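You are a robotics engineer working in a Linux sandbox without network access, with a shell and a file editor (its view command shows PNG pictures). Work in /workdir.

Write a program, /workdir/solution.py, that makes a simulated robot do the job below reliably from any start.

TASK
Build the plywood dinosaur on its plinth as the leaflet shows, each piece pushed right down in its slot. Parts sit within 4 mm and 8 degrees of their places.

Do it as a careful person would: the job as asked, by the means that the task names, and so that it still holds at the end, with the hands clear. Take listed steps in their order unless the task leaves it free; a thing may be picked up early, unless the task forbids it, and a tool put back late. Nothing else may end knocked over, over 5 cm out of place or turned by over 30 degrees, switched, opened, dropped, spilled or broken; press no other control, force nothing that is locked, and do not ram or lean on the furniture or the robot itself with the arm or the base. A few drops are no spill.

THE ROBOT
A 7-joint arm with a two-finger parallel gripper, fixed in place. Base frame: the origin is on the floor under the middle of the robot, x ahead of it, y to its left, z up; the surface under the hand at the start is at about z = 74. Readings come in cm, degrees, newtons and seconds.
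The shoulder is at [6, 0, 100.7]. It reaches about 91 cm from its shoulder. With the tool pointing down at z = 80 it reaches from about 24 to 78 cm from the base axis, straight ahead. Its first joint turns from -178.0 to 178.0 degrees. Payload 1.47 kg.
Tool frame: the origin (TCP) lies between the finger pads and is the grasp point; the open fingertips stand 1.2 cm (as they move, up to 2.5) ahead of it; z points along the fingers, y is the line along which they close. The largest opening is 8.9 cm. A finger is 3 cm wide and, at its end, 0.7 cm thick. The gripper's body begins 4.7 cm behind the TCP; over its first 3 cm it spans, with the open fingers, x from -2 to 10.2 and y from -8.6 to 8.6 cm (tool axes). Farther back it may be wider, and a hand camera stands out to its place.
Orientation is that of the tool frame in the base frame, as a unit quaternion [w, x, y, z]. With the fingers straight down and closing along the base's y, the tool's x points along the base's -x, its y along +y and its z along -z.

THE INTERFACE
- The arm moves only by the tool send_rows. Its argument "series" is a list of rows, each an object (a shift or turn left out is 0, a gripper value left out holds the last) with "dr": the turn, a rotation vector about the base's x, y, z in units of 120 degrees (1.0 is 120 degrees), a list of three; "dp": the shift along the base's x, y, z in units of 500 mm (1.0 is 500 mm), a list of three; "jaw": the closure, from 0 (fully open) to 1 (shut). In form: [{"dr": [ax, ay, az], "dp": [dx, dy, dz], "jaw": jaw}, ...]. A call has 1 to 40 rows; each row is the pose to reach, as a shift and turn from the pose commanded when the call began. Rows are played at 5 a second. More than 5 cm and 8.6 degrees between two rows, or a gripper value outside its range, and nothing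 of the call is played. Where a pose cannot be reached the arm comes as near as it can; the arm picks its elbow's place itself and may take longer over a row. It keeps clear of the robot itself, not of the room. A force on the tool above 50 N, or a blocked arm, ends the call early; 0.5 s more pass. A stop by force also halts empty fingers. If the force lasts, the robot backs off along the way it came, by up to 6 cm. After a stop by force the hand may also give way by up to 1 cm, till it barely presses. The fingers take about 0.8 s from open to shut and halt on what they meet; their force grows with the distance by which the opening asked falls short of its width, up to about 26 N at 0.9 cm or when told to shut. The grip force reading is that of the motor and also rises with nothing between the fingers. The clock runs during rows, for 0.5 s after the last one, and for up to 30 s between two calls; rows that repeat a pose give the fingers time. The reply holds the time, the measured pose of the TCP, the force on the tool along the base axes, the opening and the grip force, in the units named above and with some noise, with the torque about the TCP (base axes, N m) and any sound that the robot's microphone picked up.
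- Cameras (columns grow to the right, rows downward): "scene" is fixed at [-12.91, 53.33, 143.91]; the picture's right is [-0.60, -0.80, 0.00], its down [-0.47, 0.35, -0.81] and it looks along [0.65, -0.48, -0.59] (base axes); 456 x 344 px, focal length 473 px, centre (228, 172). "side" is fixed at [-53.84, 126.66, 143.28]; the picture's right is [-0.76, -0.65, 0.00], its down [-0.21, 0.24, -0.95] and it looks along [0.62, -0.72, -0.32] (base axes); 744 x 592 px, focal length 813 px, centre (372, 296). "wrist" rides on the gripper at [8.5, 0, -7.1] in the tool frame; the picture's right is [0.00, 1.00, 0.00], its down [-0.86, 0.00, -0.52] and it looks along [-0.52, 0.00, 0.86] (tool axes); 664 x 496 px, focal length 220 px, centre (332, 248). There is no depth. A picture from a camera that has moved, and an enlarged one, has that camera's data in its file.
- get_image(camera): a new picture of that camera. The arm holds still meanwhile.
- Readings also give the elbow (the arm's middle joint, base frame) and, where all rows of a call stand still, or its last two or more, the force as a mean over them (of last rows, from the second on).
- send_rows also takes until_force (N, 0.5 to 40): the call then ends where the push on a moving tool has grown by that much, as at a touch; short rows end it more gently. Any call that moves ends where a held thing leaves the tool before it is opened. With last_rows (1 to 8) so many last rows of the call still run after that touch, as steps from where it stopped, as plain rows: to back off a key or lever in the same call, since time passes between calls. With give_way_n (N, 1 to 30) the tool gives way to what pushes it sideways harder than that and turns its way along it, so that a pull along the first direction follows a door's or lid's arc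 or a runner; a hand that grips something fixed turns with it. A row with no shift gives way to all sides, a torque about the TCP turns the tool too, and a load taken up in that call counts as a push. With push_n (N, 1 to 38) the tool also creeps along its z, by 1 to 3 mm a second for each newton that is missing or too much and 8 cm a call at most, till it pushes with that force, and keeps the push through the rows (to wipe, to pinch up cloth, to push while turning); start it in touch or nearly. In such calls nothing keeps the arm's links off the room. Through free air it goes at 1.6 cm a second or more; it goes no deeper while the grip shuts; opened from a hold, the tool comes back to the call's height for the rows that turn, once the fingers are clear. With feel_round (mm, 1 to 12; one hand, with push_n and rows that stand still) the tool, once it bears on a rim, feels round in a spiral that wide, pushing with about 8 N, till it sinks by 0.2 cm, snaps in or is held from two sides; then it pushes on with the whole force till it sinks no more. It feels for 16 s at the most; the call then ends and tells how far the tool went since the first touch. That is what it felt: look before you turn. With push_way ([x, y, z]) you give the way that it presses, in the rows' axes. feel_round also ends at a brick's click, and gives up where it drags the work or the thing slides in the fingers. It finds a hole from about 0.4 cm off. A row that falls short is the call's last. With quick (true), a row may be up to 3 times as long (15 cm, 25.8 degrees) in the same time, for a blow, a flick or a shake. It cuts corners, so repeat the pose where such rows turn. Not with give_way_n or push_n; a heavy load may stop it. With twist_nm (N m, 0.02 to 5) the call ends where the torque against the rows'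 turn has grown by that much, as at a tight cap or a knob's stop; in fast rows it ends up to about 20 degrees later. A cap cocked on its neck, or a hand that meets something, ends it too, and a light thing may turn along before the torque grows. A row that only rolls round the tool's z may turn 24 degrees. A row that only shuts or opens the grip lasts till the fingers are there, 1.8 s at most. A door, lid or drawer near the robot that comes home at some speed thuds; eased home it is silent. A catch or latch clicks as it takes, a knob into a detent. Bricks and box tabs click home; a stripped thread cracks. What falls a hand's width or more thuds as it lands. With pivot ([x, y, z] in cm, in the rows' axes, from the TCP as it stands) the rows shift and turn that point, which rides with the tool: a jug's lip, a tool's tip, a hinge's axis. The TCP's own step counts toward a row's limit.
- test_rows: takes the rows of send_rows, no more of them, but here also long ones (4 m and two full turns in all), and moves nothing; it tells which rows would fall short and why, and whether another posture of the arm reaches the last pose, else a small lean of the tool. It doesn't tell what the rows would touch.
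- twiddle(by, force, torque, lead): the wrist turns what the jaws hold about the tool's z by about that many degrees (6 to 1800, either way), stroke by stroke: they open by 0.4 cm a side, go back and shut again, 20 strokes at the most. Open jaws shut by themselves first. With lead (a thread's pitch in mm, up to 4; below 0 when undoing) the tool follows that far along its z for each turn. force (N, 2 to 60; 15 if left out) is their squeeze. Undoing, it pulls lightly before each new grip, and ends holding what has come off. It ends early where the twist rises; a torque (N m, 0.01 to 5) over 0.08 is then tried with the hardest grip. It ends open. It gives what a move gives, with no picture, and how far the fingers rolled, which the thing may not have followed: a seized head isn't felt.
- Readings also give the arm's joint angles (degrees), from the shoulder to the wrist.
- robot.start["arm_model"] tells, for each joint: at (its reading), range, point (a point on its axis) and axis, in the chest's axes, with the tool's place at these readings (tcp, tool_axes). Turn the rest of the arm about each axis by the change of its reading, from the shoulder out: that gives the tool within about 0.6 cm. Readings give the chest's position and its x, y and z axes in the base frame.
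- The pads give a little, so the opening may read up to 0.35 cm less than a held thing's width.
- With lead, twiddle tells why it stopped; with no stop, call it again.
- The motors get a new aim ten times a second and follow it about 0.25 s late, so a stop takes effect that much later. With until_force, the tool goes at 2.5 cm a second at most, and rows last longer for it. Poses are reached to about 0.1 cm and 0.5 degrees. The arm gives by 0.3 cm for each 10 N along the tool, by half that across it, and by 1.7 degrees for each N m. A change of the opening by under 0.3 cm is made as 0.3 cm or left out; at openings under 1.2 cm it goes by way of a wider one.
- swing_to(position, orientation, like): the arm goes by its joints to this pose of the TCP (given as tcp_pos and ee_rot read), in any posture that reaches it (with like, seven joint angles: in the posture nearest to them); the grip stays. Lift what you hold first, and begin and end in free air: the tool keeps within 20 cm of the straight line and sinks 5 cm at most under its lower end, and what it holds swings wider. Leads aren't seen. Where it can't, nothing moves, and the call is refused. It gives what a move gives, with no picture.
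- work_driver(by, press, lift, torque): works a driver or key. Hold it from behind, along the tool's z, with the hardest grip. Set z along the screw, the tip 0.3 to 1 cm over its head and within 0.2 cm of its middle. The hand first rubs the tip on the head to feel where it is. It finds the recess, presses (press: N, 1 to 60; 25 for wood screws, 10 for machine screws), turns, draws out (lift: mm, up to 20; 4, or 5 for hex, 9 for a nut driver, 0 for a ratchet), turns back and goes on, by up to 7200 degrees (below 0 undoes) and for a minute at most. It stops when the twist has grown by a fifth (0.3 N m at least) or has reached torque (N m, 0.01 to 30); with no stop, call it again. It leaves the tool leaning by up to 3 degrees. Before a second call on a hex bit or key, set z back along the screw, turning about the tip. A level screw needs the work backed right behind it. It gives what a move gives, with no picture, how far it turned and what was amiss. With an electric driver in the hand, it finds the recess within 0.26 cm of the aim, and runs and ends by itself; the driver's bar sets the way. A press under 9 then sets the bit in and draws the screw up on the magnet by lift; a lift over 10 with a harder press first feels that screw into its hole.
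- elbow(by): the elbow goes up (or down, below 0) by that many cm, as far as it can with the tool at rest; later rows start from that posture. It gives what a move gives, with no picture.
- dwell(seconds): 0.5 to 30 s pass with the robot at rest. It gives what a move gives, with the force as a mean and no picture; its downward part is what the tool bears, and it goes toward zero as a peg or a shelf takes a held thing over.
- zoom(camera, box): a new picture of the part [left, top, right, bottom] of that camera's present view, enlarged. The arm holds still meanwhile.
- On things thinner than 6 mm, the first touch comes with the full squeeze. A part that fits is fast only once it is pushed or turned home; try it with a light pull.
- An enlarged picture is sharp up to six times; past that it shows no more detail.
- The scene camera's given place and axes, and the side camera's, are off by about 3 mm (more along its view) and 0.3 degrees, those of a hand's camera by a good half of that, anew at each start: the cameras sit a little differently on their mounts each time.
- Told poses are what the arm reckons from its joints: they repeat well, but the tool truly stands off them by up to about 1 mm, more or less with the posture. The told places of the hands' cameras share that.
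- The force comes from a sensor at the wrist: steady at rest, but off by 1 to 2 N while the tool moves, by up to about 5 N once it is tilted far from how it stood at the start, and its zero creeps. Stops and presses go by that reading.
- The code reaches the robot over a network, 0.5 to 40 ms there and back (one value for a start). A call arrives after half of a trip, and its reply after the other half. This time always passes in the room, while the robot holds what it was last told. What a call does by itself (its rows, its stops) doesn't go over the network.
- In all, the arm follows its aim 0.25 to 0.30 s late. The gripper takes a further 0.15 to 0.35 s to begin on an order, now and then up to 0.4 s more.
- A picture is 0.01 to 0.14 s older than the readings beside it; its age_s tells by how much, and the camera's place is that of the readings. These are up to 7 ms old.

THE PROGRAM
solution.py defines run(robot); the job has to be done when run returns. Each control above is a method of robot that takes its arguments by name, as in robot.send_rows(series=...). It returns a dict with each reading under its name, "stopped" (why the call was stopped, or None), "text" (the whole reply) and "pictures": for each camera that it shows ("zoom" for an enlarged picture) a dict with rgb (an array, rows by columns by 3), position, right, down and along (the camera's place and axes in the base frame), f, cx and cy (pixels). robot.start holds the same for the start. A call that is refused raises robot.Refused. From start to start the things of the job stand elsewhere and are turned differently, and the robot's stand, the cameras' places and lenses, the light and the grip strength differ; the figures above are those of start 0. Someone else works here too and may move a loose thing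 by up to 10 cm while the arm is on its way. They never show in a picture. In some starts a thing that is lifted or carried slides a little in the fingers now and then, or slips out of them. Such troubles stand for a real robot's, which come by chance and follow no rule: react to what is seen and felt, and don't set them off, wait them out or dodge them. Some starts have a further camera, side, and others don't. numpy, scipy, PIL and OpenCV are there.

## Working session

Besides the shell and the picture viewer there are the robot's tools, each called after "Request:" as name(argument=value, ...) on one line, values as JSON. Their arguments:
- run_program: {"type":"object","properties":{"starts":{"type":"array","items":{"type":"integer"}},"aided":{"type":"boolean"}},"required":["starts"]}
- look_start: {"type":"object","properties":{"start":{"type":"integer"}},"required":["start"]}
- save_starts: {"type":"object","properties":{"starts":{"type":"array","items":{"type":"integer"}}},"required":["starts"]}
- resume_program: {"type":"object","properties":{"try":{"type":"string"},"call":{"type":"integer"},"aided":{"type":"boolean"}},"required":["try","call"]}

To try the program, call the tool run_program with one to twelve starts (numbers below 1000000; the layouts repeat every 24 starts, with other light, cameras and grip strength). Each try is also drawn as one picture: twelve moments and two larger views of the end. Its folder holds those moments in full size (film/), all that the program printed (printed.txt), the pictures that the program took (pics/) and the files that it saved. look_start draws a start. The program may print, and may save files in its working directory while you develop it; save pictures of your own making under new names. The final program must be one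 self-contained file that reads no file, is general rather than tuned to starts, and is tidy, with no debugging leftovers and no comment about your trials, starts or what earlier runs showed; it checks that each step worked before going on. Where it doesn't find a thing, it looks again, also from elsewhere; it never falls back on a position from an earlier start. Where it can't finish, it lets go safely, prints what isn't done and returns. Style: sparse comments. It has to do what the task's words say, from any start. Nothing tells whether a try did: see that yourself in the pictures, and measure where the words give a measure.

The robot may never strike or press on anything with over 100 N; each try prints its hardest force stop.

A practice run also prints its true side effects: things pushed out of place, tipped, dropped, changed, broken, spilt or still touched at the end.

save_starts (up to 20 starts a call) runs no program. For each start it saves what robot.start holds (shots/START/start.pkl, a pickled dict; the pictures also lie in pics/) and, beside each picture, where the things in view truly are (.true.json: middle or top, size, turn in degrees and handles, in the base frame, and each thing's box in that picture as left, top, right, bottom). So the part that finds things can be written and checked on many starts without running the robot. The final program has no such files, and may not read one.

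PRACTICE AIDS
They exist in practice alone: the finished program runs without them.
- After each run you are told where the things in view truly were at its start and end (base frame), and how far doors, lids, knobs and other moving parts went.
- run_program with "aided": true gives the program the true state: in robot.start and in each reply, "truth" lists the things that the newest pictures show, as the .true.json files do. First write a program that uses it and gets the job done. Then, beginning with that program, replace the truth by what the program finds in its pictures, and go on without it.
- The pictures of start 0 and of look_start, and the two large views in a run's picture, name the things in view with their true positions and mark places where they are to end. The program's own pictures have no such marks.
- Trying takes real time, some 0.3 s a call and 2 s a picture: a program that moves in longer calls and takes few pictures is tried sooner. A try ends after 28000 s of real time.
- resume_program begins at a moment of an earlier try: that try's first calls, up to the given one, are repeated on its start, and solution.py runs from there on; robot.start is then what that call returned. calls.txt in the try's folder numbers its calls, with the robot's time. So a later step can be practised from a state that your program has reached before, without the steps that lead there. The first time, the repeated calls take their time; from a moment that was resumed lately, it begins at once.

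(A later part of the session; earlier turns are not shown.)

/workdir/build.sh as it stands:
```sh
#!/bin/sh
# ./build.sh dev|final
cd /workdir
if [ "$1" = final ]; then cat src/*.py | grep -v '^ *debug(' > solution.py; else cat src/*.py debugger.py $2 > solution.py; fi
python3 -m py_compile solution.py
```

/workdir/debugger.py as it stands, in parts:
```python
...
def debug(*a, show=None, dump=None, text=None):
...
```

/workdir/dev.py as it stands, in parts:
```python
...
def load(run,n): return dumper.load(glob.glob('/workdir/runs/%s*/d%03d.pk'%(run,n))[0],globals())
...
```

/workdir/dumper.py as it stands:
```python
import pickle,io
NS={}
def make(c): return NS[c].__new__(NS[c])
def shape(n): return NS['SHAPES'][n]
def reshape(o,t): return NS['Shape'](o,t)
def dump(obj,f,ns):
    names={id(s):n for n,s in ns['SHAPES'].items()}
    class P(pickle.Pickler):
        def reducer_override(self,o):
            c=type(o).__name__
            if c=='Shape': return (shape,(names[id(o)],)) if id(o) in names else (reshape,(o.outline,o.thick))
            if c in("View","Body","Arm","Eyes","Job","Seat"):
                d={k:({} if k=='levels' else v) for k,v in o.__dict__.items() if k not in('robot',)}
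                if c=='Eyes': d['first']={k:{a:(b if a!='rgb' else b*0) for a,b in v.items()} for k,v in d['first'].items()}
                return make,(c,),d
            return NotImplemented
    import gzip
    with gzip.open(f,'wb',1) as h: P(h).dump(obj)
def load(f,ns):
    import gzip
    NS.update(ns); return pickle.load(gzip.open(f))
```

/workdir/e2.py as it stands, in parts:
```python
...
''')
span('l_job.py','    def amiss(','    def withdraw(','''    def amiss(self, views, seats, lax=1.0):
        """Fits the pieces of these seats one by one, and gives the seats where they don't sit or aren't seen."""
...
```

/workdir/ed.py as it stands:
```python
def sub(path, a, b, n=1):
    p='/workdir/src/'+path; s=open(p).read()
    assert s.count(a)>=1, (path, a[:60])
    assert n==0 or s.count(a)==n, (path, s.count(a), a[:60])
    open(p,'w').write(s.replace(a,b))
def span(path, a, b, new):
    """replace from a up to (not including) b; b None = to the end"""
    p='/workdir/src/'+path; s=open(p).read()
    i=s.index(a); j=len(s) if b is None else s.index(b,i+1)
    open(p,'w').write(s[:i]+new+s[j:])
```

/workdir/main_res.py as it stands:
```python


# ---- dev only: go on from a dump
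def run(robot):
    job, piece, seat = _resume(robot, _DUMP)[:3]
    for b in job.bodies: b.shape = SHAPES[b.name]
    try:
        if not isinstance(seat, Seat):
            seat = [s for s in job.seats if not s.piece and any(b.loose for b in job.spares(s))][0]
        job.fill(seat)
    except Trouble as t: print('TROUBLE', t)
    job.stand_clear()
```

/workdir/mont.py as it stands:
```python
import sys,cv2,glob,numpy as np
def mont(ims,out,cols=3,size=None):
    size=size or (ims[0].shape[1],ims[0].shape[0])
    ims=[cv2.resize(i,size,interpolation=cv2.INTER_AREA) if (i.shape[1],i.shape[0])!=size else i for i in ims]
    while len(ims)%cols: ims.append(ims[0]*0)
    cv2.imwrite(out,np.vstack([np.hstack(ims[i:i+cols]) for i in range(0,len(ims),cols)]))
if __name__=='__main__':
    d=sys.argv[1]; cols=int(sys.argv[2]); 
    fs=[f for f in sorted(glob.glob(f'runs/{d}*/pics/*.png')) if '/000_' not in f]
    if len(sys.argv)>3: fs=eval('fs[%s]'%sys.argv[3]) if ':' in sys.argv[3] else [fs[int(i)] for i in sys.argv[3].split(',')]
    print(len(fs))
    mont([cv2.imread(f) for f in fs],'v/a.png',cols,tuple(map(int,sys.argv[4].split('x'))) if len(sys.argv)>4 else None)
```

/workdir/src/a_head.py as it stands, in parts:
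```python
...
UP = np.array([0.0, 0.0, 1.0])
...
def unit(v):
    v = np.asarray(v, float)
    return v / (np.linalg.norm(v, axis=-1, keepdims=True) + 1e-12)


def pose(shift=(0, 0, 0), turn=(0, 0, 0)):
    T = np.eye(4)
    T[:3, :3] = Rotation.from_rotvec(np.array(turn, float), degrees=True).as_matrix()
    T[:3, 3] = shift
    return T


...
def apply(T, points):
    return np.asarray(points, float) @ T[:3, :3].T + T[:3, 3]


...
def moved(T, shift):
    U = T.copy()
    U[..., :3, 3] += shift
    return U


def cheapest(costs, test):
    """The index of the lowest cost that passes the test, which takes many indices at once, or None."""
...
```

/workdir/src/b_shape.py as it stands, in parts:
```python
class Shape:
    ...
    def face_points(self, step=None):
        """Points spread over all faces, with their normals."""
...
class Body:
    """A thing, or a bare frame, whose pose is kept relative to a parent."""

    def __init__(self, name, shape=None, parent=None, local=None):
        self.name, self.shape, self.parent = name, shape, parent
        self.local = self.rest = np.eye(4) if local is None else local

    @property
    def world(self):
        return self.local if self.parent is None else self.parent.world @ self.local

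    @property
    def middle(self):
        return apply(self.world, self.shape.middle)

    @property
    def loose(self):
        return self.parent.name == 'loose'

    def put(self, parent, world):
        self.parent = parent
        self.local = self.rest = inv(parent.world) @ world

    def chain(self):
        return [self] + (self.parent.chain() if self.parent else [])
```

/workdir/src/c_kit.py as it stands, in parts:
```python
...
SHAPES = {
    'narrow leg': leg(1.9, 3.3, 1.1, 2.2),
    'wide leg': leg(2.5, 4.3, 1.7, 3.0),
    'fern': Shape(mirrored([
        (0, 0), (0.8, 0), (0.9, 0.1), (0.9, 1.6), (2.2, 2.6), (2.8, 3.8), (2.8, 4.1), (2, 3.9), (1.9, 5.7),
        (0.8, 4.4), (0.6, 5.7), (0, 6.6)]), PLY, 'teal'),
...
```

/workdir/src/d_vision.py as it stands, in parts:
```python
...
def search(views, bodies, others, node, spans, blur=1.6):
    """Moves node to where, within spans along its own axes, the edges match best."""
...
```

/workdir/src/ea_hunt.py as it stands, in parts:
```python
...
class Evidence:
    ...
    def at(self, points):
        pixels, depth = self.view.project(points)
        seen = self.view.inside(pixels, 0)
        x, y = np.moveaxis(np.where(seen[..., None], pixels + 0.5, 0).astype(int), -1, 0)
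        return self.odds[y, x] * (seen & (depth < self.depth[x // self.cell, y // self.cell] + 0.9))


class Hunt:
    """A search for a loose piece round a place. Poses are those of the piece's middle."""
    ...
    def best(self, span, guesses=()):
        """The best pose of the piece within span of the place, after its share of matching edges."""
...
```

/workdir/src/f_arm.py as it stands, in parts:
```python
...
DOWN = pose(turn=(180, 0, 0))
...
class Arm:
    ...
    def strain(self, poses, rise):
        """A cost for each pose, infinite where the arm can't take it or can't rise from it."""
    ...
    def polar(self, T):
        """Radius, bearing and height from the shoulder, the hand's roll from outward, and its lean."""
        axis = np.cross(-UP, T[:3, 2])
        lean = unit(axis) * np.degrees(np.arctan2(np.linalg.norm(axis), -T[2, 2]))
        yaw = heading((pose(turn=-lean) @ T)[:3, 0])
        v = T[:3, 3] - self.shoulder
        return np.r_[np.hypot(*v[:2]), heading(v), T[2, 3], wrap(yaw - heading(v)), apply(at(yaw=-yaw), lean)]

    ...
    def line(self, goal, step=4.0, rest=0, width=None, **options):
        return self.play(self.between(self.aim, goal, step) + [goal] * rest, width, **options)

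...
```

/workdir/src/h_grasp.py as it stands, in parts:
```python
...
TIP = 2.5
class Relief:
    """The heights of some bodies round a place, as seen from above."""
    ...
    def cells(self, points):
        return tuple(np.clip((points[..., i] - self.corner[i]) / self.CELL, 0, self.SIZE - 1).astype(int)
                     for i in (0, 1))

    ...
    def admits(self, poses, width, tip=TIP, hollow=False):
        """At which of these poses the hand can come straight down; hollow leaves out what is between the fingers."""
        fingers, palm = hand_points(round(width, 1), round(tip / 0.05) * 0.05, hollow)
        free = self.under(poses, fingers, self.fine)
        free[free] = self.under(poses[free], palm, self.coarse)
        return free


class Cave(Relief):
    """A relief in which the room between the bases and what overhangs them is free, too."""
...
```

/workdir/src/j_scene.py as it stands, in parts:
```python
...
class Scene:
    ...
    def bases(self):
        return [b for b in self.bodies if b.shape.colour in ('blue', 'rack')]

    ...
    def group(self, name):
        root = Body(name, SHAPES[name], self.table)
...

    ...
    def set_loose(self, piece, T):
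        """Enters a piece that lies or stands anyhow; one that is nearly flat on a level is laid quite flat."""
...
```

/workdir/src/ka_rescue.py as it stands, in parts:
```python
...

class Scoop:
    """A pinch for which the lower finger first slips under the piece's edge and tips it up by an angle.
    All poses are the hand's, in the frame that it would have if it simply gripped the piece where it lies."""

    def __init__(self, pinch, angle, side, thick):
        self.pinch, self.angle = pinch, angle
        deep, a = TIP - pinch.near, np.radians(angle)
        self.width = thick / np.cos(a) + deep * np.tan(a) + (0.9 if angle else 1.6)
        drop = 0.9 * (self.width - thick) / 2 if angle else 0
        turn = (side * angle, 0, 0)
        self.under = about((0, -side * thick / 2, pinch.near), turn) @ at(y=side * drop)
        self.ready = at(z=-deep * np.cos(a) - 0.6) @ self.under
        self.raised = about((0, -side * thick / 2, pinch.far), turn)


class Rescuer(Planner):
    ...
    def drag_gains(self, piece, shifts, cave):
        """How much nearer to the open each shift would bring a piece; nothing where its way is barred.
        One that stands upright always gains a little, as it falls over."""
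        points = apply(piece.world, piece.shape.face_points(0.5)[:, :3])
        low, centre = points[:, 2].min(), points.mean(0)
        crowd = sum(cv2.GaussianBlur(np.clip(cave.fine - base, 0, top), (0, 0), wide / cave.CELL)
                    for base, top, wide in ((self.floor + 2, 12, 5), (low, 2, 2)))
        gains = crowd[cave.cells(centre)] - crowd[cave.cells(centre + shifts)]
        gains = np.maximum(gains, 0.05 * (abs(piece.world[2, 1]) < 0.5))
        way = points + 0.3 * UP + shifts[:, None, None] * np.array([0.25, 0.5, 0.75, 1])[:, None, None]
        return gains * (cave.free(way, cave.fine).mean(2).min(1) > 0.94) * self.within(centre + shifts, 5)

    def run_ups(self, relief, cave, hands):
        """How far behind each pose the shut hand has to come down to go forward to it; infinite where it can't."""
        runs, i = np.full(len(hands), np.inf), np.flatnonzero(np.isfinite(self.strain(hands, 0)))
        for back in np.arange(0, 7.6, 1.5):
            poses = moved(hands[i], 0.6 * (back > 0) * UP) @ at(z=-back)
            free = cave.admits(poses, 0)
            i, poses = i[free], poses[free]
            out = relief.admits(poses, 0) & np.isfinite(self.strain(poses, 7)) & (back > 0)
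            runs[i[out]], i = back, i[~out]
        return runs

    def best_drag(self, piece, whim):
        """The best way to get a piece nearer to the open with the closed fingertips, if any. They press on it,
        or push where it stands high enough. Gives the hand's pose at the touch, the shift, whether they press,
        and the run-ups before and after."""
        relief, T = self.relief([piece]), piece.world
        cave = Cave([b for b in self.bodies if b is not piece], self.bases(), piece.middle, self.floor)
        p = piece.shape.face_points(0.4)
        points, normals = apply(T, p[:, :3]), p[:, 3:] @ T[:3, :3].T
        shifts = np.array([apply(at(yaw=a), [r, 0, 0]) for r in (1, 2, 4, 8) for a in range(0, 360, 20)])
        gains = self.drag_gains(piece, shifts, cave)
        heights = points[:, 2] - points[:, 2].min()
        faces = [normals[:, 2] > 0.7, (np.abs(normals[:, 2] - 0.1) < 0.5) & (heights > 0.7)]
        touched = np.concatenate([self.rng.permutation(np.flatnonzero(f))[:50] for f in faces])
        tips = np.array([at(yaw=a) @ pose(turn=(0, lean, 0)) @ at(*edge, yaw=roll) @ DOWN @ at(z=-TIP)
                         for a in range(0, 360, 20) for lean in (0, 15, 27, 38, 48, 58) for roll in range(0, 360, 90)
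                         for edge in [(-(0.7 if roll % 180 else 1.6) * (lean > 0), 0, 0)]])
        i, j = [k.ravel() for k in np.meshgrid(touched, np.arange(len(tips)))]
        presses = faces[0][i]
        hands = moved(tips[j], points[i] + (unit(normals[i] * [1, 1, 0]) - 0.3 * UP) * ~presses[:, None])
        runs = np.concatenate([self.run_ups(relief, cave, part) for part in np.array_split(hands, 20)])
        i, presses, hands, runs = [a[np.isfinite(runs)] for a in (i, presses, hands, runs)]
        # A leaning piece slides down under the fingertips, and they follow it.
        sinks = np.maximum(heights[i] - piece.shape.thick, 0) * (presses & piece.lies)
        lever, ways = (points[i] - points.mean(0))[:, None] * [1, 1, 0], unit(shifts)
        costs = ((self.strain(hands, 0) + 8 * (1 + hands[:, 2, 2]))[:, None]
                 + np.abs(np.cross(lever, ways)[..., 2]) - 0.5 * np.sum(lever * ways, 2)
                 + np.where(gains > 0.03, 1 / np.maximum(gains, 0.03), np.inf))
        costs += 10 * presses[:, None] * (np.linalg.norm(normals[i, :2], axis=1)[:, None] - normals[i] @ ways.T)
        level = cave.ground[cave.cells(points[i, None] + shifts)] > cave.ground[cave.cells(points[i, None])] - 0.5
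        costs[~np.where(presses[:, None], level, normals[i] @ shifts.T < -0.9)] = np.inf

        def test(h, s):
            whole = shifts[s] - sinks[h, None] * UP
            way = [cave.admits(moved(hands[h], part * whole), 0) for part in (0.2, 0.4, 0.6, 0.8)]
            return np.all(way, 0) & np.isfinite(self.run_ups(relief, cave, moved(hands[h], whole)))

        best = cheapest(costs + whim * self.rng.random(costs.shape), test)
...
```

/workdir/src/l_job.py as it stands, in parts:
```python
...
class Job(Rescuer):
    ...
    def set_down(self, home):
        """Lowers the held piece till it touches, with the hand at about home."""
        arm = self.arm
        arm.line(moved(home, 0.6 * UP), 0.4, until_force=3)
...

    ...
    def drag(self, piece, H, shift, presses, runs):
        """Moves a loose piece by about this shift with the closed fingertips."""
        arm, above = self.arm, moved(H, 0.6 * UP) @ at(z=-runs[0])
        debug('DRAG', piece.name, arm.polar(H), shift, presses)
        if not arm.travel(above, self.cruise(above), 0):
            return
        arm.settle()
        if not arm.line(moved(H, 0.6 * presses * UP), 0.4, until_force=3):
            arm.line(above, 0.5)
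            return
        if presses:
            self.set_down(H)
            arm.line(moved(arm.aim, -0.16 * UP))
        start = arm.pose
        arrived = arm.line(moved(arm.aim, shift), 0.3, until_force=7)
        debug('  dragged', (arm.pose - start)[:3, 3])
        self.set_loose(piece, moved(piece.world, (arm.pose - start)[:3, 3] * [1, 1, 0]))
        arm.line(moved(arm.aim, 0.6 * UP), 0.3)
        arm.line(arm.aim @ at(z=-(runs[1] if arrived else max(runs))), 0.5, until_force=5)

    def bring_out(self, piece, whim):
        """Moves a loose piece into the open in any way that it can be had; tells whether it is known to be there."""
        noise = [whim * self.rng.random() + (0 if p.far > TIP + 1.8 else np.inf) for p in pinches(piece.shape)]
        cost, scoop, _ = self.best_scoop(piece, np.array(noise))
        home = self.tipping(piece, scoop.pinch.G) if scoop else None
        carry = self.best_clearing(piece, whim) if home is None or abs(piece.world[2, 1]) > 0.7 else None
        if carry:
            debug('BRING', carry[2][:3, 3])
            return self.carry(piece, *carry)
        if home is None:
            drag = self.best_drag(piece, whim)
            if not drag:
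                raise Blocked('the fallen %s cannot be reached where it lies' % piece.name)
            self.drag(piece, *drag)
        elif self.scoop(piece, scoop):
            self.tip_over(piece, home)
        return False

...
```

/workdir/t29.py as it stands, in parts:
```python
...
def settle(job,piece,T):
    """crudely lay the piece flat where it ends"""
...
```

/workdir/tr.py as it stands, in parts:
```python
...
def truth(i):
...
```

```bash
cd /workdir && cat > e1.py <<'E'
from ed import *
sub('b_shape.py','''    def put(self, parent, world):''','''    @property
    def lies(self):
        return abs(self.world[2, 1]) > 0.7

    def put(self, parent, world):''')
sub('ka_rescue.py','0.05 * (abs(piece.world[2, 1]) < 0.5))','0.05 * (not piece.lies))')
sub('l_job.py','if home is None or abs(piece.world[2, 1]) > 0.7 else None','if home is None or piece.lies else None')
sub('l_job.py','''        if presses:
            self.set_down(H)
            arm.line(moved(arm.aim, -0.16 * UP))
        start = arm.pose
        arrived = arm.line(moved(arm.aim, shift), 0.3, until_force=7)
''','''        if presses:
            self.set_down(H)
            arm.line(moved(arm.aim, -0.16 * UP))
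        start = arm.pose
        push = dict(push_n=5, push_way=[0, 0, -1]) if presses and piece.lies else {}
        arrived = arm.line(moved(arm.aim, shift), 0.2, until_force=9, **push)
        arm.settle()
''')
E
python3 e1.py; cat > t39.py <<'E'
from dev import *
import time
for run,n in (('045_start171',122),('045_start171',124),('045_start177',78),('045_start170',93),('045_start194',32),('045_start168',52)):
    for m in range(n,n+2):
        try:
            t=load(run,m)
            if len(t)==3 and isinstance(t[2],Seat): break
        except Exception: pass
    job,piece,seat=t
    for b in job.bodies: b.shape=SHAPES[b.name]
    t0=time.time(); d=job.best_drag(piece,0)
    print(run,m,piece.name,piece.middle,piece.world[:3,1]*np.sign(piece.world[2,1]),d and (job.arm.polar(d[0]),apply(d[0],[0,0,TIP])-piece.middle,d[1],d[2],d[3]),'%.0fs'%(time.time()-t0))
E
python3 t39.py; ls runs/045_start171/d12*
```

```text
runs/045_start171/d120.pk
runs/045_start171/d121.pk
runs/045_start171/d122.pk
runs/045_start171/d123.pk
runs/045_start171/d124.pk
runs/045_start171/d125.pk
runs/045_start171/d126.pk
runs/045_start171/d127.pk
runs/045_start171/d128.pk
runs/045_start171/d129.pkTraceback (most recent call last):
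  File "/workdir/t39.py", line 9, in <module>
    job,piece,seat=t
    ^^^^^^^^^^^^^^
ValueError: too many values to unpack (expected 3)
```

```bash
cd /workdir && cat debugger.py | head -70; grep -a -n "rescue\|FOUND" runs/045_start171/log.txt | tail -8 | cut -c1-140
```

```text
# ---- dev only
import pickle as _pk, time as _tm, os as _os
np.set_printoptions(precision=2, suppress=True, linewidth=220)
_LOG = open('log.txt', 'w'); _N = [0]
def _overlay(v, bodies):
    g = 175 / max(np.quantile(v.rgb, .9), 20)
    im = np.clip(v.rgb[:, :, ::-1] * g, 0, 255).astype('u1').copy()
    e = Edges(v, bodies, bodies, 3, 6.0)
    if len(e.points):
        pl, st = e.peaks(); ok = ((np.abs(pl) < 1.3) & (st > .42)).any(1)
        for p, o in zip(e.pixels, ok):
            cv2.circle(im, tuple(np.round(p * 8).astype(int)), 8, (0, 255, 0) if o else (255, 0, 255), -1, cv2.LINE_AA, 3)
    return cv2.resize(im, (int(im.shape[1] * 400 / im.shape[0]), 400), interpolation=cv2.INTER_AREA)
import sys as _sys; _sys.path.insert(0, '/workdir'); import dumper as _du
np.set_printoptions(legacy='1.25')
_TXT = open('texts.txt', 'w')
def debug(*a, show=None, dump=None, text=None):
    tag = ''
    if text:
        print(text.replace('\n', ' | '), file=_TXT, flush=True)
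    if dump:
        _du.dump(dump, 'd%03d.pk' % (_N[0] + 1), globals())
        if not a: return
    if show:
        _N[0] += 1; tag = '[%03d]' % _N[0]
        cv2.imwrite('o%03d.jpg' % _N[0], np.hstack([_overlay(v, show[1]) for v in show[0]]))
    print('%5d' % _CALLS[0], *a, tag, file=_LOG, flush=True)
def scores(job, views, piece, root):
    return np.array([[f([v], b, job.bodies) for v in views] for b in ([piece], job.family(root)) for f in (match, colour_match)]).ravel()
_CALLS = [0]; _NOSIDE = False
class _Counted:
    def __init__(self, robot): self._r = robot
    def __getattr__(self, k):
        v = getattr(self._r, k)
        if k == 'start' and _NOSIDE: return {**v, 'pictures': {c: p for c, p in v['pictures'].items() if c != 'side'}}
        if k in ('start', 'Refused') or not callable(v): return v
        def f(*a, **kw):
            _CALLS[0] += 1
            return v(*a, **kw)
        return f
_run = run
def run(robot): _run(_Counted(robot))
def _resume(robot, path):
    things = _du.load(path, globals()); job = things[0]
    job.arm.robot = job.eyes.robot = _Counted(robot)
    job.arm.note(job.arm.robot.dwell(seconds=0.5)); job.arm.settle()
    return things
def _snap(job, point, r=7, cams=('scene', 'side')):
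    pts = point + r * np.vstack([np.eye(3), -np.eye(3)])
    debug('snap', show=([job.eyes.zoom(c, pts) for c in cams], job.bodies))
1371: 1203 rescue inf inf 
1389: 1221   FOUND 0.55 [36.93 48.2  75.33] [-0.56 -0.01 -0.83] [147]
1390: 1221 rescue inf inf 
1411: 1242   FOUND 0.56 [36.92 48.14 75.32] [-0.56 -0.01 -0.83] [148]
1412: 1242 rescue inf inf 
1433: 1263   FOUND 0.65 [36.85 48.01 75.3 ] [-0.56 -0.   -0.83] [149]
1434: 1263 rescue inf inf 
1458: 1287   FOUND 0.60 [36.79 47.96 75.31] [-0.56  0.01 -0.83] [150]
```

```bash
cd /workdir && cat > t39.py <<'E'
from dev import *
import time,os
os.makedirs('v/lean',exist_ok=True)
for run,n in (('045_start171',121),('045_start171',122),('045_start177',77),('045_start177',78),('045_start170',93),('045_start194',31),('045_start168',52)):
    f='v/lean/%s_%d.pk'%(run,n)
    if not os.path.exists(f):
        job,views,piece,near=load(run,n)
        for b in job.bodies+[piece]: b.shape=SHAPES[b.name]
        sh=piece.shape; size=np.linalg.norm(sh.high-sh.low)
        share,T=Hunt(views,sh,job.bodies,near,job.floor).best(size/4+7)
        job.set_loose(piece,T); job.bodies.append(piece)
        dumper.dump((job,piece,[s for s in job.seats if not s.piece and s.kind==piece.name][0]),f,globals())
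    job,piece,seat=dumper.load(f,globals())
    for b in job.bodies: b.shape=SHAPES[b.name]
    t0=time.time(); d=job.best_drag(piece,0)
    print(run,n,piece.name,piece.middle,piece.world[:3,1]*np.sign(piece.world[2,1]),d and (job.arm.polar(d[0]),apply(d[0],[0,0,TIP])-piece.middle,d[1],d[2],d[3]),'%.0fs'%(time.time()-t0))
E
python3 t39.py
```

```text
045_start171 121 tail spikes [38.02 48.63 75.22] [ 0.47 -0.19  0.86] (array([ 59.82,  61.96,  78.83, -11.96, -48.  ,  -0.  ,   0.  ]), array([-2.48,  2.97,  1.94]), array([2.  , 3.46, 0.  ]), np.False_, array([1.5, 1.5])) 1s
045_start171 122 tail spikes [38.66 48.58 75.07] [ 0.37 -0.25  0.89] (array([ 60.58,  60.96,  78.93, -80.96,   0.  , -58.  ,   0.  ]), array([-1.27,  3.65,  2.54]), array([4.  , 6.93, 0.  ]), np.False_, array([1.5, 1.5])) 0s
045_start177 77 orange plate [ 51.58 -18.3   75.15] [-0.06  0.42  0.91] (array([ 47.23, -22.05,  78.03,  22.05,  -0.  , -27.  ,   0.  ]), array([-0.67,  0.57,  0.65]), array([-7.52,  2.74,  0.  ]), np.True_, array([1.5, 1.5])) 1s
045_start177 78 orange plate [ 51.64 -17.91  75.04] [-0.09  0.39  0.92] (array([ 47.85, -21.55,  78.03,  21.55,  -0.  , -27.  ,   0.  ]), array([0.  , 0.34, 0.77]), array([-7.52,  2.74,  0.  ]), np.True_, array([3. , 1.5])) 1s
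045_start170 93 orange plate [57.76 22.99 75.11] [ 0.25 -0.42  0.87] (array([ 54.79,  22.6 ,  77.93,  37.4 ,  -0.  , -48.  ,   0.  ]), array([-0.24, -0.31,  1.15]), array([-0.69, -3.94,  0.  ]), np.True_, array([3. , 1.5])) 1s
045_start194 31 head [35.31 49.32 76.57] [-0.77 -0.6   0.23] (array([59.01, 59.35, 82.16, -9.35, -0.  , -0.  ,  0.  ]), array([0.76, 1.43, 3.09]), array([4.  , 6.93, 0.  ]), np.True_, array([1.5, 1.5])) 1s
045_start168 52 yellow plate [ 44.09 -21.01  74.25] [0. 0. 1.] (array([ 41.09, -29.11,  77.1 , -60.89,  27.  ,   0.  ,   0.  ]), array([-1.04,  1.02,  0.62]), array([-7.52,  2.74,  0.  ]), np.True_, array([1.5, 1.5])) 1s
```

```bash
cd /workdir && cat > e1.py <<'E'
from ed import *
sub('ka_rescue.py','''        runs = np.concatenate([self.run_ups(relief, cave, part) for part in np.array_split(hands, 20)])
''','''        runs = np.concatenate([self.run_ups(relief, cave, part) for part in np.array_split(hands, 20)])
        beside = np.flatnonzero(np.isfinite(runs) & ~presses)
        runs[beside[~Relief([piece], piece.middle, self.floor).admits(hands[beside], 0)]] = np.inf
''')
sub('ka_rescue.py','''        costs += 10 * presses[:, None] * (np.linalg.norm(normals[i, :2], axis=1)[:, None] - normals[i] @ ways.T)
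''','''        downhill = T[:3, 1] * np.sign(T[2, 1]) * [1, 1, 0]
        costs += 10 * presses[:, None] * (np.linalg.norm(downhill) - piece.lies * ways @ downhill)
''')
E
python3 e1.py; python3 t39.py; cat > v/m.py <<'E'

# ---- dev only: go on from a dump
import re as _re
_START = int(_re.search(r'start(\d+)', _os.getcwd()).group(1))
_DUMP = '/workdir/v/lean/045_start%d_%d.pk' % (_START, {171: 121, 177: 77, 194: 31, 170: 93}[_START])
E
cat main_res.py >> v/m.py; sh build.sh dev v/m.py; for s in 171:121 177:077 194:031 170:093; do grep -a "FOUND.*\[${s#*:}\]" runs/045_start${s%:*}/log.txt; done; ls runs | tail -8
```

```text
045_start171 121 tail spikes [38.02 48.63 75.22] [ 0.47 -0.19  0.86] (array([  59.69,   61.39,   79.5 , -101.39,    0.  ,  -48.  ,    0.  ]), array([-2.02,  2.58,  2.6 ]), array([2.  , 3.46, 0.  ]), np.False_, array([3. , 1.5])) 2s
045_start171 122 tail spikes [38.66 48.58 75.07] [ 0.37 -0.25  0.89] (array([ 60.58,  60.96,  78.93, -80.96,   0.  , -58.  ,   0.  ]), array([-1.27,  3.65,  2.54]), array([4.  , 6.93, 0.  ]), np.False_, array([1.5, 1.5])) 0s
045_start177 77 orange plate [ 51.58 -18.3   75.15] [-0.06  0.42  0.91] (array([ 47.23, -22.05,  78.03,  22.05,  -0.  , -27.  ,   0.  ]), array([-0.67,  0.57,  0.65]), array([-7.52,  2.74,  0.  ]), np.True_, array([1.5, 1.5])) 1s
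045_start177 78 orange plate [ 51.64 -17.91  75.04] [-0.09  0.39  0.92] (array([ 47.85, -21.55,  78.03,  21.55,  -0.  , -27.  ,   0.  ]), array([0.  , 0.34, 0.77]), array([-7.52,  2.74,  0.  ]), np.True_, array([3. , 1.5])) 1s
045_start170 93 orange plate [57.76 22.99 75.11] [ 0.25 -0.42  0.87] (array([ 54.79,  22.6 ,  77.93,  37.4 ,  -0.  , -48.  ,   0.  ]), array([-0.24, -0.31,  1.15]), array([-0.69, -3.94,  0.  ]), np.True_, array([3. , 1.5])) 1s
045_start194 31 head [35.31 49.32 76.57] [-0.77 -0.6   0.23] (array([59.01, 59.35, 82.16, -9.35, -0.  , -0.  ,  0.  ]), array([0.76, 1.43, 3.09]), array([4.  , 6.93, 0.  ]), np.True_, array([1.5, 1.5])) 1s
045_start168 52 yellow plate [ 44.09 -21.01  74.25] [0. 0. 1.] (array([ 41.09, -29.11,  77.1 , -60.89,  27.  ,   0.  ,   0.  ]), array([-1.04,  1.02,  0.62]), array([-7.52,  2.74,  0.  ]), np.True_, array([1.5, 1.5])) 1s
  680   FOUND 0.54 [38.02 48.63 75.22] [-0.48  0.19 -0.86] [121]
  471   FOUND 0.63 [ 51.58 -18.3   75.15] [ 0.06 -0.42 -0.91] [077]
  250   FOUND 0.82 [35.31 49.32 76.57] [ 0.77  0.6  -0.23] [031]
  595   FOUND 0.73 [57.76 22.99 75.11] [ 0.25 -0.42  0.87] [093]
043_start194
044_start177
045_start168
045_start169
045_start170
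045_start171
045_start177
045_start194
```

Request:
resume_program(try="045_start177", call=471, aided=true)

```text
start 177: the program ran to its end; ended at 1206 s after 131 calls; force stops 0; side effects: none; picture: runs/046_start177/film.png
truly, at the start (base frame, cm): dinosaur plinth middle [53.8, 1.9, 75.0], turned -92.0 degrees; narrow leg piece middle [57.2, 38.0, 78.8], turned -83.0 degrees; wide leg piece middle [58.5, 26.5, 78.8], turned -83.0 degrees; backbone piece middle [34.3, 3.9, 79.4], turned -82.0 degrees; head piece middle [31.0, 29.6, 75.7], turned -153.0 degrees; small rib piece middle [44.4, 36.0, 78.3], turned -83.0 degrees; yellow back plate middle [41.7, -23.7, 77.1], turned -88.0 degrees; yellow back plate middle [47.5, -30.9, 77.1], turned -88.0 degrees; large rib piece middle [50.8, 37.0, 79.0], turned -83.0 degrees; orange back plate middle [42.0, -31.2, 77.7], turned -88.0 degrees; orange back plate middle [47.2, -23.5, 77.7], turned -88.0 degrees; large rib piece middle [52.1, 25.5, 79.0], turned -83.0 degrees; orange back plate middle [47.9, -38.4, 77.7], turned -88.0 degrees; orange back plate middle [53.0, -30.7, 77.7], turned -88.0 degrees; small rib piece middle [45.6, 25.1, 78.3], turned -83.0 degrees; yellow back plate middle [42.4, -38.7, 77.1], turned -88.0 degrees
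truly, at the end (base frame, cm): dinosaur plinth middle [53.8, 1.9, 75.0], turned -92.0 degrees; narrow leg piece middle [54.2, 11.9, 78.8], turned 178.0 degrees; wide leg piece middle [53.6, -3.1, 78.8], turned 178.0 degrees; backbone piece middle [53.7, 0.0, 84.3], turned -92.0 degrees; head piece middle [54.6, 20.9, 84.8], turned -92.0 degrees; small rib piece middle [54.1, 9.4, 84.8], turned 178.0 degrees; yellow back plate middle [41.6, -23.8, 77.1], turned -88.0 degrees; yellow back plate middle [55.9, 9.3, 88.2], turned -92.0 degrees; large rib piece middle [53.9, 4.4, 85.8], turned 177.0 degrees; orange back plate middle [55.7, 4.3, 90.5], turned -93.0 degrees; orange back plate middle [47.1, -23.5, 77.7], turned -88.0 degrees; large rib piece middle [53.7, -0.6, 86.2], turned 179.0 degrees; orange back plate middle [52.1, 4.5, 90.5], turned 87.0 degrees; orange back plate middle [52.9, -30.8, 77.7], turned -87.0 degrees; small rib piece middle [53.5, -5.6, 85.9], turned 177.0 degrees; yellow back plate middle [52.3, 9.4, 88.2], turned -93.0 degrees
```

```bash
cd /workdir && python3 sd.py 046 | cut -c1-900; grep -a -A14 "DRAG" runs/046_start177/log.txt | cut -c1-240 | head -50
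```

```text
== 046_start177
  : DRAG@1 down-0.3 dragged7.8 FOUND(0.60 z1.1 s23 #1) DRAG@22 down-0.6 dragged8.0 FOUND(0.68 z0.4 s0 #2) DRAG@43 down-0.1 dragged7.9 FOUND(0.76 z0.3 s0 #3) DRAG@64 down-0.1 dragged7.9 FOUND(0.67 z0.3 s0 #4) CLASP(4.2)@82 down0.1 SCOOP35@104 OK
    1 DRAG orange plate [ 47.23 -22.05  78.03  22.05  -0.   -27.     0.  ] [-7.52  2.74  0.  ] True 
    2 play 16 {} 0 off [ 0.01 -0.05  0.02] F [-0.6 -0.6  0.5] w 0.0 None 
    3 play 22 {'until_force': 4.0} None off [ 0.02 -0.03  0.02] F [-0.4 -0.2  0.5] w 0.0 None 
    4 play 4 {'until_force': 3} None off [-0.03  0.08 -0.02] F [-0.2 -0.1  1. ] w 0.0 None 
    5 play 1 {'until_force': 3} None off [-0.07  0.04 -0.03] F [-0.1 -0.4  0.3] w 0.0 None 
    6 play 14 {'until_force': 2} None off [-0.01  0.04  0.48] F [-0.2 -0.4  0.6] w 0.0 stopped in row 11: the force on the tool changed by as much as was asked; the commanded pose now lies on the row's line, as far along as the tool got 
    6   set down [-0.01  0.04 -0.32] 
    7 play 1 {} None off [ 0.    0.01 -0.04] F [-0.4 -0.5  0.8] w 0.0 None 
    8 play 1 {} None off [0.   0.01 0.1 ] F [-0.8 -0.3  3. ] w 0.0 None 
    9 play 40 {'until_force': 9, 'push_n': 5, 'push_way': [0, 0, -1]} None off [ 0.17 -0.1  -0.76] F [ 2.5 -1.5  5. ] w 0.0 None 
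    9   dragged [-7.35  2.63 -0.86] 
   10 play 2 {} None off [-0.23  0.1  -0.23] F [-0.1 -0.6  0.7] w 0.0 None 
   11 play 4 {'until_force': 5} None off [-0.17  0.04 -0.15] F [-0.1 -0.1  0.5] w 0.0 None 
   12 play 8 {} None off [-0.21  0.07 -0.17] F [-0.4 -0.3  0.3] w 0.0 None 
   13 play 11 {} 2.6 off [-0.17  0.13 -0.22] F [-0.1 -0.3  0.6] w 2.6 None 
--
   22 DRAG orange plate [ 46.38 -22.3   77.6  -67.7   27.     0.     0.  ] [-7.52  2.74  0.  ] True 
   23 play 6 {} 0 off [0.1 0.  0. ] F [-0.3 -0.6  0.8] w 0.0 None 
   24 play 22 {'until_force': 4.0} None off [-0.07 -0.06 -0.03] F [-0.2 -0.4  0.5] w 0.0 None 
   25 play 4 {'until_force': 3} None off [0.   0.08 0.05] F [-0.2 -0.2  0.7] w 0.0 None 
   26 play 1 {'until_force': 3} None off [-0.02  0.09  0.05] F [-0.5 -0.6  0.8] w 0.0 None 
   27 play 14 {'until_force': 2} None off [0.01 0.06 0.16] F [-0.4 -0.4  0.9] w 0.0 stopped in row 14: the force on the tool changed by as much as was asked; the commanded pose now lies on the row's line, as far along as the tool got 
   27   set down [ 0.01  0.06 -0.64] 
   28 play 1 {} None off [ 0.01 -0.01 -0.04] F [-0.4 -0.4  0.8] w 0.0 None 
   29 play 1 {} None off [ 0.01 -0.01  0.11] F [-0.5  0.1  2.9] w 0.0 None 
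   30 play 40 {'until_force': 9, 'push_n': 5, 'push_way': [0, 0, -1]} None off [ 0.06  0.   -0.44] F [ 1.9 -1.7  4.5] w 0.0 None 
   30   dragged [-7.47  2.75 -0.55] 
   31 play 2 {} None off [-0.05 -0.01 -0.16] F [-0.3 -0.5  0.5] w 0.0 None 
   32 play 4 {'until_force': 5} None off [-0.07 -0.   -0.15] F [-0.2 -0.3  0.5] w 0.0 None 
   33 play 9 {} None off [-0.13 -0.04 -0.16] F [-0.1 -0.2  0.4] w 0.0 None 
   34 UNWOUND [-27. -27.   0. 123.   9.  73.  60.] [-27. -27.   0. 123.   8.  72.  60.] [ 41.89 -14.47 110.67] 
--
   43 DRAG orange plate [ 46.39 -20.91  77.55  20.91  -0.   -27.     0.  ] [-7.52  2.74  0.  ] True 
   44 play 11 {} 0 off [ 0.07 -0.01 -0.05] F [-0.4 -0.7  0.8] w 0.0 None 
   45 play 22 {'until_force': 4.0} None off [-0.01  0.01  0.03] F [-0.1 -0.5  0.6] w 0.0 None 
   46 play 4 {'until_force': 3} None off [-0.02 -0.    0.  ] F [-0.3 -0.5  0.4] w 0.0 None 
   47 play 1 {'until_force': 3} None off [-0.   -0.04  0.04] F [-0.4 -0.5  0.6] w 0.0 None 
   48 play 14 {'until_force': 2} None off [-0.05 -0.03  0.7 ] F [-0.4 -0.4  1.2] w 0.0 stopped in row 10: the force on the tool changed by as much as was asked; the commanded pose now lies on the row's line, as far along as the tool got 
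   48   set down [-0.05 -0.03 -0.1 ] 
   49 play 1 {} None off [ 0.01  0.   -0.04] F [-0.3 -0.1  0.8] w 0.0 None 
   50 play 1 {} None off [0.01 0.   0.11] F [-0.9 -0.1  3. ] w 0.0 None 
   51 play 40 {'until_force': 9, 'push_n': 5, 'push_way': [0, 0, -1]} None off [ 0.16  0.   -0.48] F [ 2.6 -1.5  6.4] w 0.0 None 
   51   dragged [-7.37  2.74 -0.59] 
   52 play 2 {} None off [-0.17  0.   -0.22] F [-0.3 -0.2  0.5] w 0.0 None 
   53 play 3 {'until_force': 5} None off [-0.14 -0.   -0.18] F [-0.4 -0.4  0.5] w 0.0 None 
   54 play 9 {} None off [-0.13 -0.01 -0.13] F [-0.1 -0.7  0.5] w 0.0 None 
   55 UNWOUND [-27. -27.   2. 123.   9.  72. -29.] [-28. -27.   2. 123.   9.  73. -30.] [ 42.34 -13.35 110.84] 
--
   64 DRAG orange plate [ 44.22 -22.16  77.19 -27.84  15.     0.     0.  ] [-8.  0.  0.] True 
   65 play 9 {} 0 off [ 0.01 -0.01 -0.01] F [-0.4 -0.3  0.3] w 0.0 None 
```

```bash
cd /workdir && cat > e1.py <<'E'
from ed import *
span('ka_rescue.py','    def run_ups(self, relief, cave, hands):',None,'''    def run_ups(self, relief, cave, hands):
        """How far behind each pose the shut hand has to come down to go forward to it; infinite where it can't."""
        runs, i = np.full(len(hands), np.inf), np.flatnonzero(np.isfinite(self.strain(hands, 0)))
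        for back in np.arange(0, 7.6, 1.5):
            poses = moved(hands[i], 0.6 * (back > 0) * UP) @ at(z=-back)
            free = cave.admits(poses, 0, SHUT_TIP)
            i, poses = i[free], poses[free]
            out = relief.admits(poses, 0) & np.isfinite(self.strain(poses, 7)) & (back > 0)
            runs[i[out]], i = back, i[~out]
        return runs

    def best_drag(self, piece, whim):
        """The best way to get a piece nearer to the open with the shut fingertips, if any. They push it from the
        side, or else press on it. Gives the hand's pose at the start, the shift, whether they press, and the
        run-ups before and after."""
        relief, T = self.relief([piece]), piece.world
        cave = Cave([b for b in self.bodies if b is not piece], self.bases(), piece.middle, self.floor)
        p = piece.shape.face_points(0.4)
        points, normals = apply(T, p[:, :3]), p[:, 3:] @ T[:3, :3].T
        shifts = np.array([apply(at(yaw=a), [r, 0, 0]) for r in (1, 2, 4, 8) for a in range(0, 360, 20)])
        gains = self.drag_gains(piece, shifts, cave)
        heights = points[:, 2] - points[:, 2].min()
        tops, sides = normals[:, 2] > 0.7, np.abs(normals[:, 2] - 0.1) < 0.5
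        touched = np.concatenate([self.rng.permutation(np.flatnonzero(f))[:n] for f, n in ((tops, 30), (sides, 70))])
        aside = 1.2 * unit(normals * [1, 1, 0]) - np.minimum(heights - 0.2, 0.3)[:, None] * UP
        tips = np.array([at(yaw=a) @ pose(turn=(0, lean, 0)) @ at(*edge, yaw=roll) @ DOWN @ at(z=-TIP)
                         for a in range(0, 360, 20) for lean in (0, 15, 27, 38, 48, 58) for roll in range(0, 360, 90)
                         for edge in [(-(0.7 if roll % 180 else 1.6) * (lean > 0), 0, 0)]])
        i, j = [k.ravel() for k in np.meshgrid(touched, np.arange(len(tips)))]
        hands = moved(tips[j], points[i] + aside[i] * sides[i, None])
        apart = Relief([piece], piece.middle, self.floor).admits(hands, 0, SHUT_TIP)
        i, hands = i[tops[i] | apart], hands[tops[i] | apart]
        runs = np.concatenate([self.run_ups(relief, cave, part) for part in np.array_split(hands, 20)])
        i, hands = i[np.isfinite(runs)], hands[np.isfinite(runs)]
        # A leaning piece slides down under the fingertips, and they follow it.
        sinks = np.maximum(heights[i] - piece.shape.thick, 0) * (tops[i] & piece.lies)
        downhill = T[:3, 1] * np.sign(T[2, 1]) * [1, 1, 0]
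        lever, ways = (points[i] - points.mean(0))[:, None] * [1, 1, 0], unit(shifts)
        costs = ((self.strain(hands, 0) + 8 * (1 + hands[:, 2, 2]))[:, None] + np.abs(np.cross(lever, ways)[..., 2])
                 + tops[i, None] * (5 + 10 * (np.linalg.norm(downhill) - piece.lies * ways @ downhill))
                 + np.where(gains > 0.03, 1 / np.maximum(gains, 0.03), np.inf))
        level = cave.ground[cave.cells(points[i, None] + shifts)] > cave.ground[cave.cells(points[i, None])] - 0.5
        inward = (normals[i] @ ways.T < -0.6) & (normals[i] @ shifts.T < -1.3)
        costs[~np.where(tops[i, None], level, inward)] = np.inf

        def test(h, s):
            whole = shifts[s] - sinks[h, None] * UP
            way = [cave.admits(moved(hands[h], part * whole), 0, SHUT_TIP) for part in (0.2, 0.4, 0.6, 0.8)]
            return np.all(way, 0) & np.isfinite(self.run_ups(relief, cave, moved(hands[h], whole)))

        best = cheapest(costs + whim * self.rng.random(costs.shape), test)
        debug('drags', len(i), int((gains > 0.03).sum()), best and (costs[best], gains[best[1]]))
        if best:
            H, shift = hands[best[0]], shifts[best[1]]
            end = moved(H, shift - sinks[best[0]] * UP)
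            return H, shift, tops[i[best[0]]], self.run_ups(relief, cave, np.array([H, end]))


''')
sub('ka_rescue.py','''class Scoop:''','''SHUT_TIP = TIP - 0.25


class Scoop:''')
span('l_job.py','        if not arm.line(moved(H, 0.6 * presses * UP)','        debug(\'  dragged\'','''        if not arm.line(moved(H, 0.6 * UP), 0.4, until_force=3):
            arm.line(above, 0.5)
            return
        if presses or abs(piece.world[2, 1]) > 0.99:
            self.set_down(H)
            arm.line(moved(arm.aim, (-0.16 if presses else 0.06) * UP))
        else:
            arm.line(H, 0.2, until_force=2)
        start = arm.pose
        push = dict(push_n=5, push_way=[0, 0, -1]) if presses and piece.lies else {}
        arrived = arm.line(moved(arm.aim, shift), 0.2, until_force=9 if presses else 4, **push)
        arm.settle()
''')
E
python3 e1.py; python3 t39.py; cat t29.py; ls v/stuck | wc -l
```

```text
045_start171 121 tail spikes [38.02 48.63 75.22] [ 0.47 -0.19  0.86] (array([  61.46,   60.53,   79.44, -100.53,    0.  ,  -48.  ,    0.  ]), array([-0.36,  3.68,  2.55]), array([-6.13, -5.14,  0.  ]), np.False_, array([1.5, 1.5])) 2s
045_start171 122 tail spikes [38.66 48.58 75.07] [ 0.37 -0.25  0.89] (array([ 53.32,  57.25,  77.58, -57.25,   0.  , -58.  ,   0.  ]), array([-1.7 , -3.74,  1.19]), array([0.35, 1.97, 0.  ]), np.False_, array([1.5, 3. ])) 1s
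045_start177 77 orange plate [ 51.58 -18.3   75.15] [-0.06  0.42  0.91] (array([ 47.23, -22.05,  78.03,  22.05,  -0.  , -27.  ,   0.  ]), array([-0.67,  0.57,  0.65]), array([-7.52,  2.74,  0.  ]), np.True_, array([1.5, 1.5])) 1s
045_start177 78 orange plate [ 51.64 -17.91  75.04] [-0.09  0.39  0.92] (array([ 47.85, -21.55,  78.03,  21.55,  -0.  , -27.  ,   0.  ]), array([0.  , 0.34, 0.77]), array([-7.52,  2.74,  0.  ]), np.True_, array([3. , 1.5])) 1s
045_start170 93 orange plate [57.76 22.99 75.11] [ 0.25 -0.42  0.87] (array([ 52.54,  22.47,  77.67,  37.53,  -0.  , -48.  ,   0.  ]), array([-2.28, -1.29,  0.89]), array([1.88, 0.68, 0.  ]), np.False_, array([1.5, 3. ])) 1s
045_start194 31 head [35.31 49.32 76.57] [-0.77 -0.6   0.23] (array([59.01, 59.35, 82.16, -9.35, -0.  , -0.  ,  0.  ]), array([0.76, 1.43, 3.09]), array([4.  , 6.93, 0.  ]), np.True_, array([1.5, 1.5])) 1s
045_start168 52 yellow plate [ 44.09 -21.01  74.25] [0. 0. 1.] (array([ 45.87, -29.27,  76.83,  29.27,   0.  , -58.  ,   0.  ]), array([ 4.06, -1.42,  1.26]), array([-7.52,  2.74,  0.  ]), np.False_, array([6. , 1.5])) 1s
from t24 import *
import dev
def settle(job,piece,T):
    """crudely lay the piece flat where it ends"""
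    c=apply(T,piece.shape.face_points(.5)[:,:3]).mean(0)
    g=Relief(job.bases(),c,job.floor); z=g.fine[g.cells(c)]
    return moved(T,(z+piece.shape.thick/2-apply(T,piece.shape.middle)[2])*UP)
def story(job,piece,seat):
    out=[]
    for n in range(5):
        r=plan(job,piece,seat)
        if r not in('STUCK','NOTIP'): return out+[r]
        t=time.time(); d=job.best_drag(piece,0)
        if not d: return out+['NONE']
        H,s,press,_=d; out.append('%s%.0f/l%.0f/t%.0f'%('d' if press else 'p',np.linalg.norm(s),np.degrees(np.arccos(min(-H[2,2],1))),time.time()-t))
        T=piece.world
        if abs(T[2,1])<.5:
            foot=piece.middle; foot[2]=job.around(piece,0)[:,2].min(); n=unit(T[:3,1]*[1,1,0]); n*=np.sign(n@s)
            T=about(foot,90*np.cross(UP,n))@T; s=s*.3
        job.set_loose(piece,settle(job,piece,moved(T,s)))
    return out+['MANY']
if __name__=='__main__':
    for n in sys.argv[1:] or open('v/stuck').read().split():
        print(n,*story(*case(n)),flush=True)
1
```

```bash
cd /workdir && timeout 550 python3 t29.py; cat > v/m.py <<'E'

# ---- dev only: go on from a dump
import re as _re
_START = int(_re.search(r'start(\d+)', _os.getcwd()).group(1))
_DUMP = '/workdir/v/lean/045_start%d_%d.pk' % (_START, {171: 121, 177: 77, 194: 31, 170: 93, 168: 52}[_START])
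E
cat main_res.py >> v/m.py; sh build.sh dev v/m.py
```

```text
033_176_063_3 d8/l15/t1 C3
033_177_046_1 TIP
033_177_053_2 p8/l27/t1 C7
033_179_071_3 NONE
033_193_026_5 d8/l0/t1 C7
038_175_120_7 d1/l38/t1 p2/l27/t1 p8/l27/t1 NONE
038_176_071_5 d4/l48/t1 S7
038_177_043_1 p8/l15/t1 C6
038_177_050_2 d4/l48/t1 C10
038_177_064_4 d8/l27/t1 C4
old54 S11
old55 d2/l38/t1 C6
043_175_045_1 NONE
043_175_081_5 NONE
043_177_056_4 C9
043_177_058_5 d4/l27/t1 d2/l27/t1 d4/l15/t1 C5
043_177_103_8 d2/l58/t1 C11
```

Request:
resume_program(try="045_start168", call=264, aided=true)

```text
start 168: the program ran to its end; ended at 977 s after 254 calls; force stops 0; side effects: none; picture: runs/047_start168/film.png
truly, at the start (base frame, cm): dinosaur plinth middle [53.1, -3.6, 75.0], turned -111.0 degrees; narrow leg piece middle [59.4, 34.3, 78.8], turned -108.0 degrees; wide leg piece middle [55.9, 23.3, 78.8], turned -108.0 degrees; backbone piece middle [30.5, -7.4, 79.4], turned -99.0 degrees; head piece middle [34.3, 21.7, 75.7], turned -84.0 degrees; small rib piece middle [46.8, 37.7, 78.3], turned -108.0 degrees; yellow back plate middle [44.9, -28.6, 77.1], turned -86.0 degrees; yellow back plate middle [50.9, -35.7, 77.1], turned -86.0 degrees; large rib piece middle [53.1, 36.0, 79.0], turned -108.0 degrees; orange back plate middle [45.4, -36.1, 77.7], turned -86.0 degrees; orange back plate middle [50.4, -28.2, 77.7], turned -86.0 degrees; large rib piece middle [49.6, 25.0, 79.0], turned -108.0 degrees; orange back plate middle [51.4, -43.2, 77.7], turned -86.0 degrees; orange back plate middle [56.4, -35.3, 77.7], turned -86.0 degrees; small rib piece middle [43.5, 27.2, 78.3], turned -108.0 degrees; yellow back plate middle [46.0, -43.6, 77.1], turned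 -86.0 degrees
truly, at the end (base frame, cm): dinosaur plinth middle [53.0, -3.6, 75.0], turned -111.0 degrees; narrow leg piece middle [56.7, 5.7, 78.8], turned 159.0 degrees; wide leg piece middle [51.2, -8.2, 78.8], turned 159.0 degrees; backbone piece middle [52.3, -5.4, 84.3], turned -111.0 degrees; head piece middle [59.9, 14.1, 84.8], turned -111.0 degrees; small rib piece middle [55.8, 3.4, 84.8], turned 159.0 degrees; yellow back plate middle [44.9, -28.6, 77.1], turned -86.0 degrees; yellow back plate middle [57.5, 2.8, 88.2], turned 68.0 degrees; large rib piece middle [54.0, -1.2, 85.8], turned 159.0 degrees; orange back plate middle [45.4, -36.1, 77.7], turned -86.0 degrees; orange back plate middle [50.4, -28.2, 77.7], turned -86.0 degrees; large rib piece middle [52.1, -5.9, 86.2], turned 158.0 degrees; orange back plate middle [51.4, -43.2, 77.7], turned -86.0 degrees; orange back plate middle [56.4, -35.3, 77.7], turned -86.0 degrees; small rib piece middle [50.3, -10.6, 85.9], turned 158.0 degrees; yellow back plate middle [54.1, 4.1, 88.2], turned -111.0 degrees
```

Request:
resume_program(try="045_start171", call=680, aided=true)

```text
start 171: the program ran to its end; ended at 1535 s after 84 calls; force stops 0; side effects: none; picture: runs/048_start171/film.png
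truly, at the start (base frame, cm): dinosaur plinth middle [50.6, 37.2, 75.0], turned 143.0 degrees; narrow leg piece middle [29.8, 71.0, 78.8], turned -43.0 degrees; wide leg piece middle [38.3, 63.2, 78.8], turned -43.0 degrees; backbone piece middle [36.8, 30.1, 79.4], turned -46.0 degrees; head piece middle [18.7, 36.1, 75.7], turned -73.0 degrees; small rib piece middle [21.4, 61.1, 78.3], turned -43.0 degrees; yellow back plate middle [58.8, 16.2, 77.1], turned -53.0 degrees; yellow back plate middle [67.7, 13.6, 77.1], turned -53.0 degrees; large rib piece middle [25.6, 66.0, 79.0], turned -43.0 degrees; orange back plate middle [63.4, 10.2, 77.7], turned -53.0 degrees; orange back plate middle [63.2, 19.5, 77.7], turned -53.0 degrees; large rib piece middle [34.1, 58.2, 79.0], turned -43.0 degrees; orange back plate middle [72.3, 7.6, 77.7], turned -53.0 degrees; orange back plate middle [72.1, 16.9, 77.7], turned -53.0 degrees; small rib piece middle [29.5, 53.6, 78.3], turned -43.0 degrees; yellow back plate middle [67.9, 4.3, 77.1], turned -53.0 degrees
truly, at the end (base frame, cm): dinosaur plinth middle [50.6, 37.2, 75.0], turned 143.0 degrees; narrow leg piece middle [58.6, 31.2, 78.8], turned -127.0 degrees; wide leg piece middle [46.6, 40.3, 78.8], turned -127.0 degrees; backbone piece middle [49.1, 38.4, 84.3], turned 143.0 degrees; head piece middle [65.7, 25.7, 84.8], turned 143.0 degrees; small rib piece middle [56.6, 32.7, 84.8], turned -126.0 degrees; yellow back plate middle [45.7, 43.2, 89.3], turned -37.0 degrees; yellow back plate middle [55.5, 31.2, 88.3], turned 144.0 degrees; large rib piece middle [52.6, 35.7, 85.8], turned -127.0 degrees; orange back plate middle [52.0, 37.1, 77.9], turned -33.0 degrees; orange back plate middle [49.8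, 40.3, 90.8], turned -37.0 degrees; large rib piece middle [48.6, 38.7, 86.2], turned -127.0 degrees; orange back plate middle [53.7, 37.2, 90.5], turned -37.0 degrees; orange back plate middle [51.5, 34.3, 90.5], turned -38.0 degrees; small rib piece middle [44.6, 41.8, 85.9], turned -127.0 degrees; yellow back plate middle [57.6, 34.2, 88.2], turned 141.0 degrees
TROUBLE the fallen tail spikes cannot be reached where it lies
```

```bash
cd /workdir; python3 sd.py 047 | cut -c1-1500;  python3 sd.py 048 | cut -c1-1500
```

```text
== 047_start168
  : DRAG@1 down-0.3 dragged4.8 FOUND(0.65 z0.4 s0 #1) CLASP(4.6)@20 FOUND(0.64 z0.4 s0 #3) CLASP(3.1)@41 FOUND(0.62 z0.5 s0 #5) CLASP(3.5)@64 SLIP@74 FOUND(0.63 z0.5 s0 #8) CLASP(3.4)@93 SLIP@103 FOUND(0.72 z0.4 s0 #11) CLASP(3.3)@122 FOUND(0.73 z0.4 s0 #13) DRAG@143 down-0.3 dragged8.0 FOUND(0.78 z0.4 s0 #14) DRAG@171 down-0.1 dragged3.8 FOUND(0.71 z0.4 s0 #15) DRAG@190 down-0.1 dragged7.9 FOUND(0.66 z0.3 s0 #16) CLASP(3.4)@209 down0.0 SCOOP35@231 OK
== 048_start171
  : DRAG@1 dragged1.6 FOUND(0.59 z1.3 s33 #1) DRAG@16 dragged8.0 FOUND(0.54 z1.1 s27 #2) DRAG@31 dragged2.1 FOUND(0.53 z1.1 s26 #3) DRAG@46 dragged2.0 FOUND(0.51 z1.1 s24 #4) DRAG@63 dragged1.9 FOUND(0.57 z1.1 s26 #5)
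```

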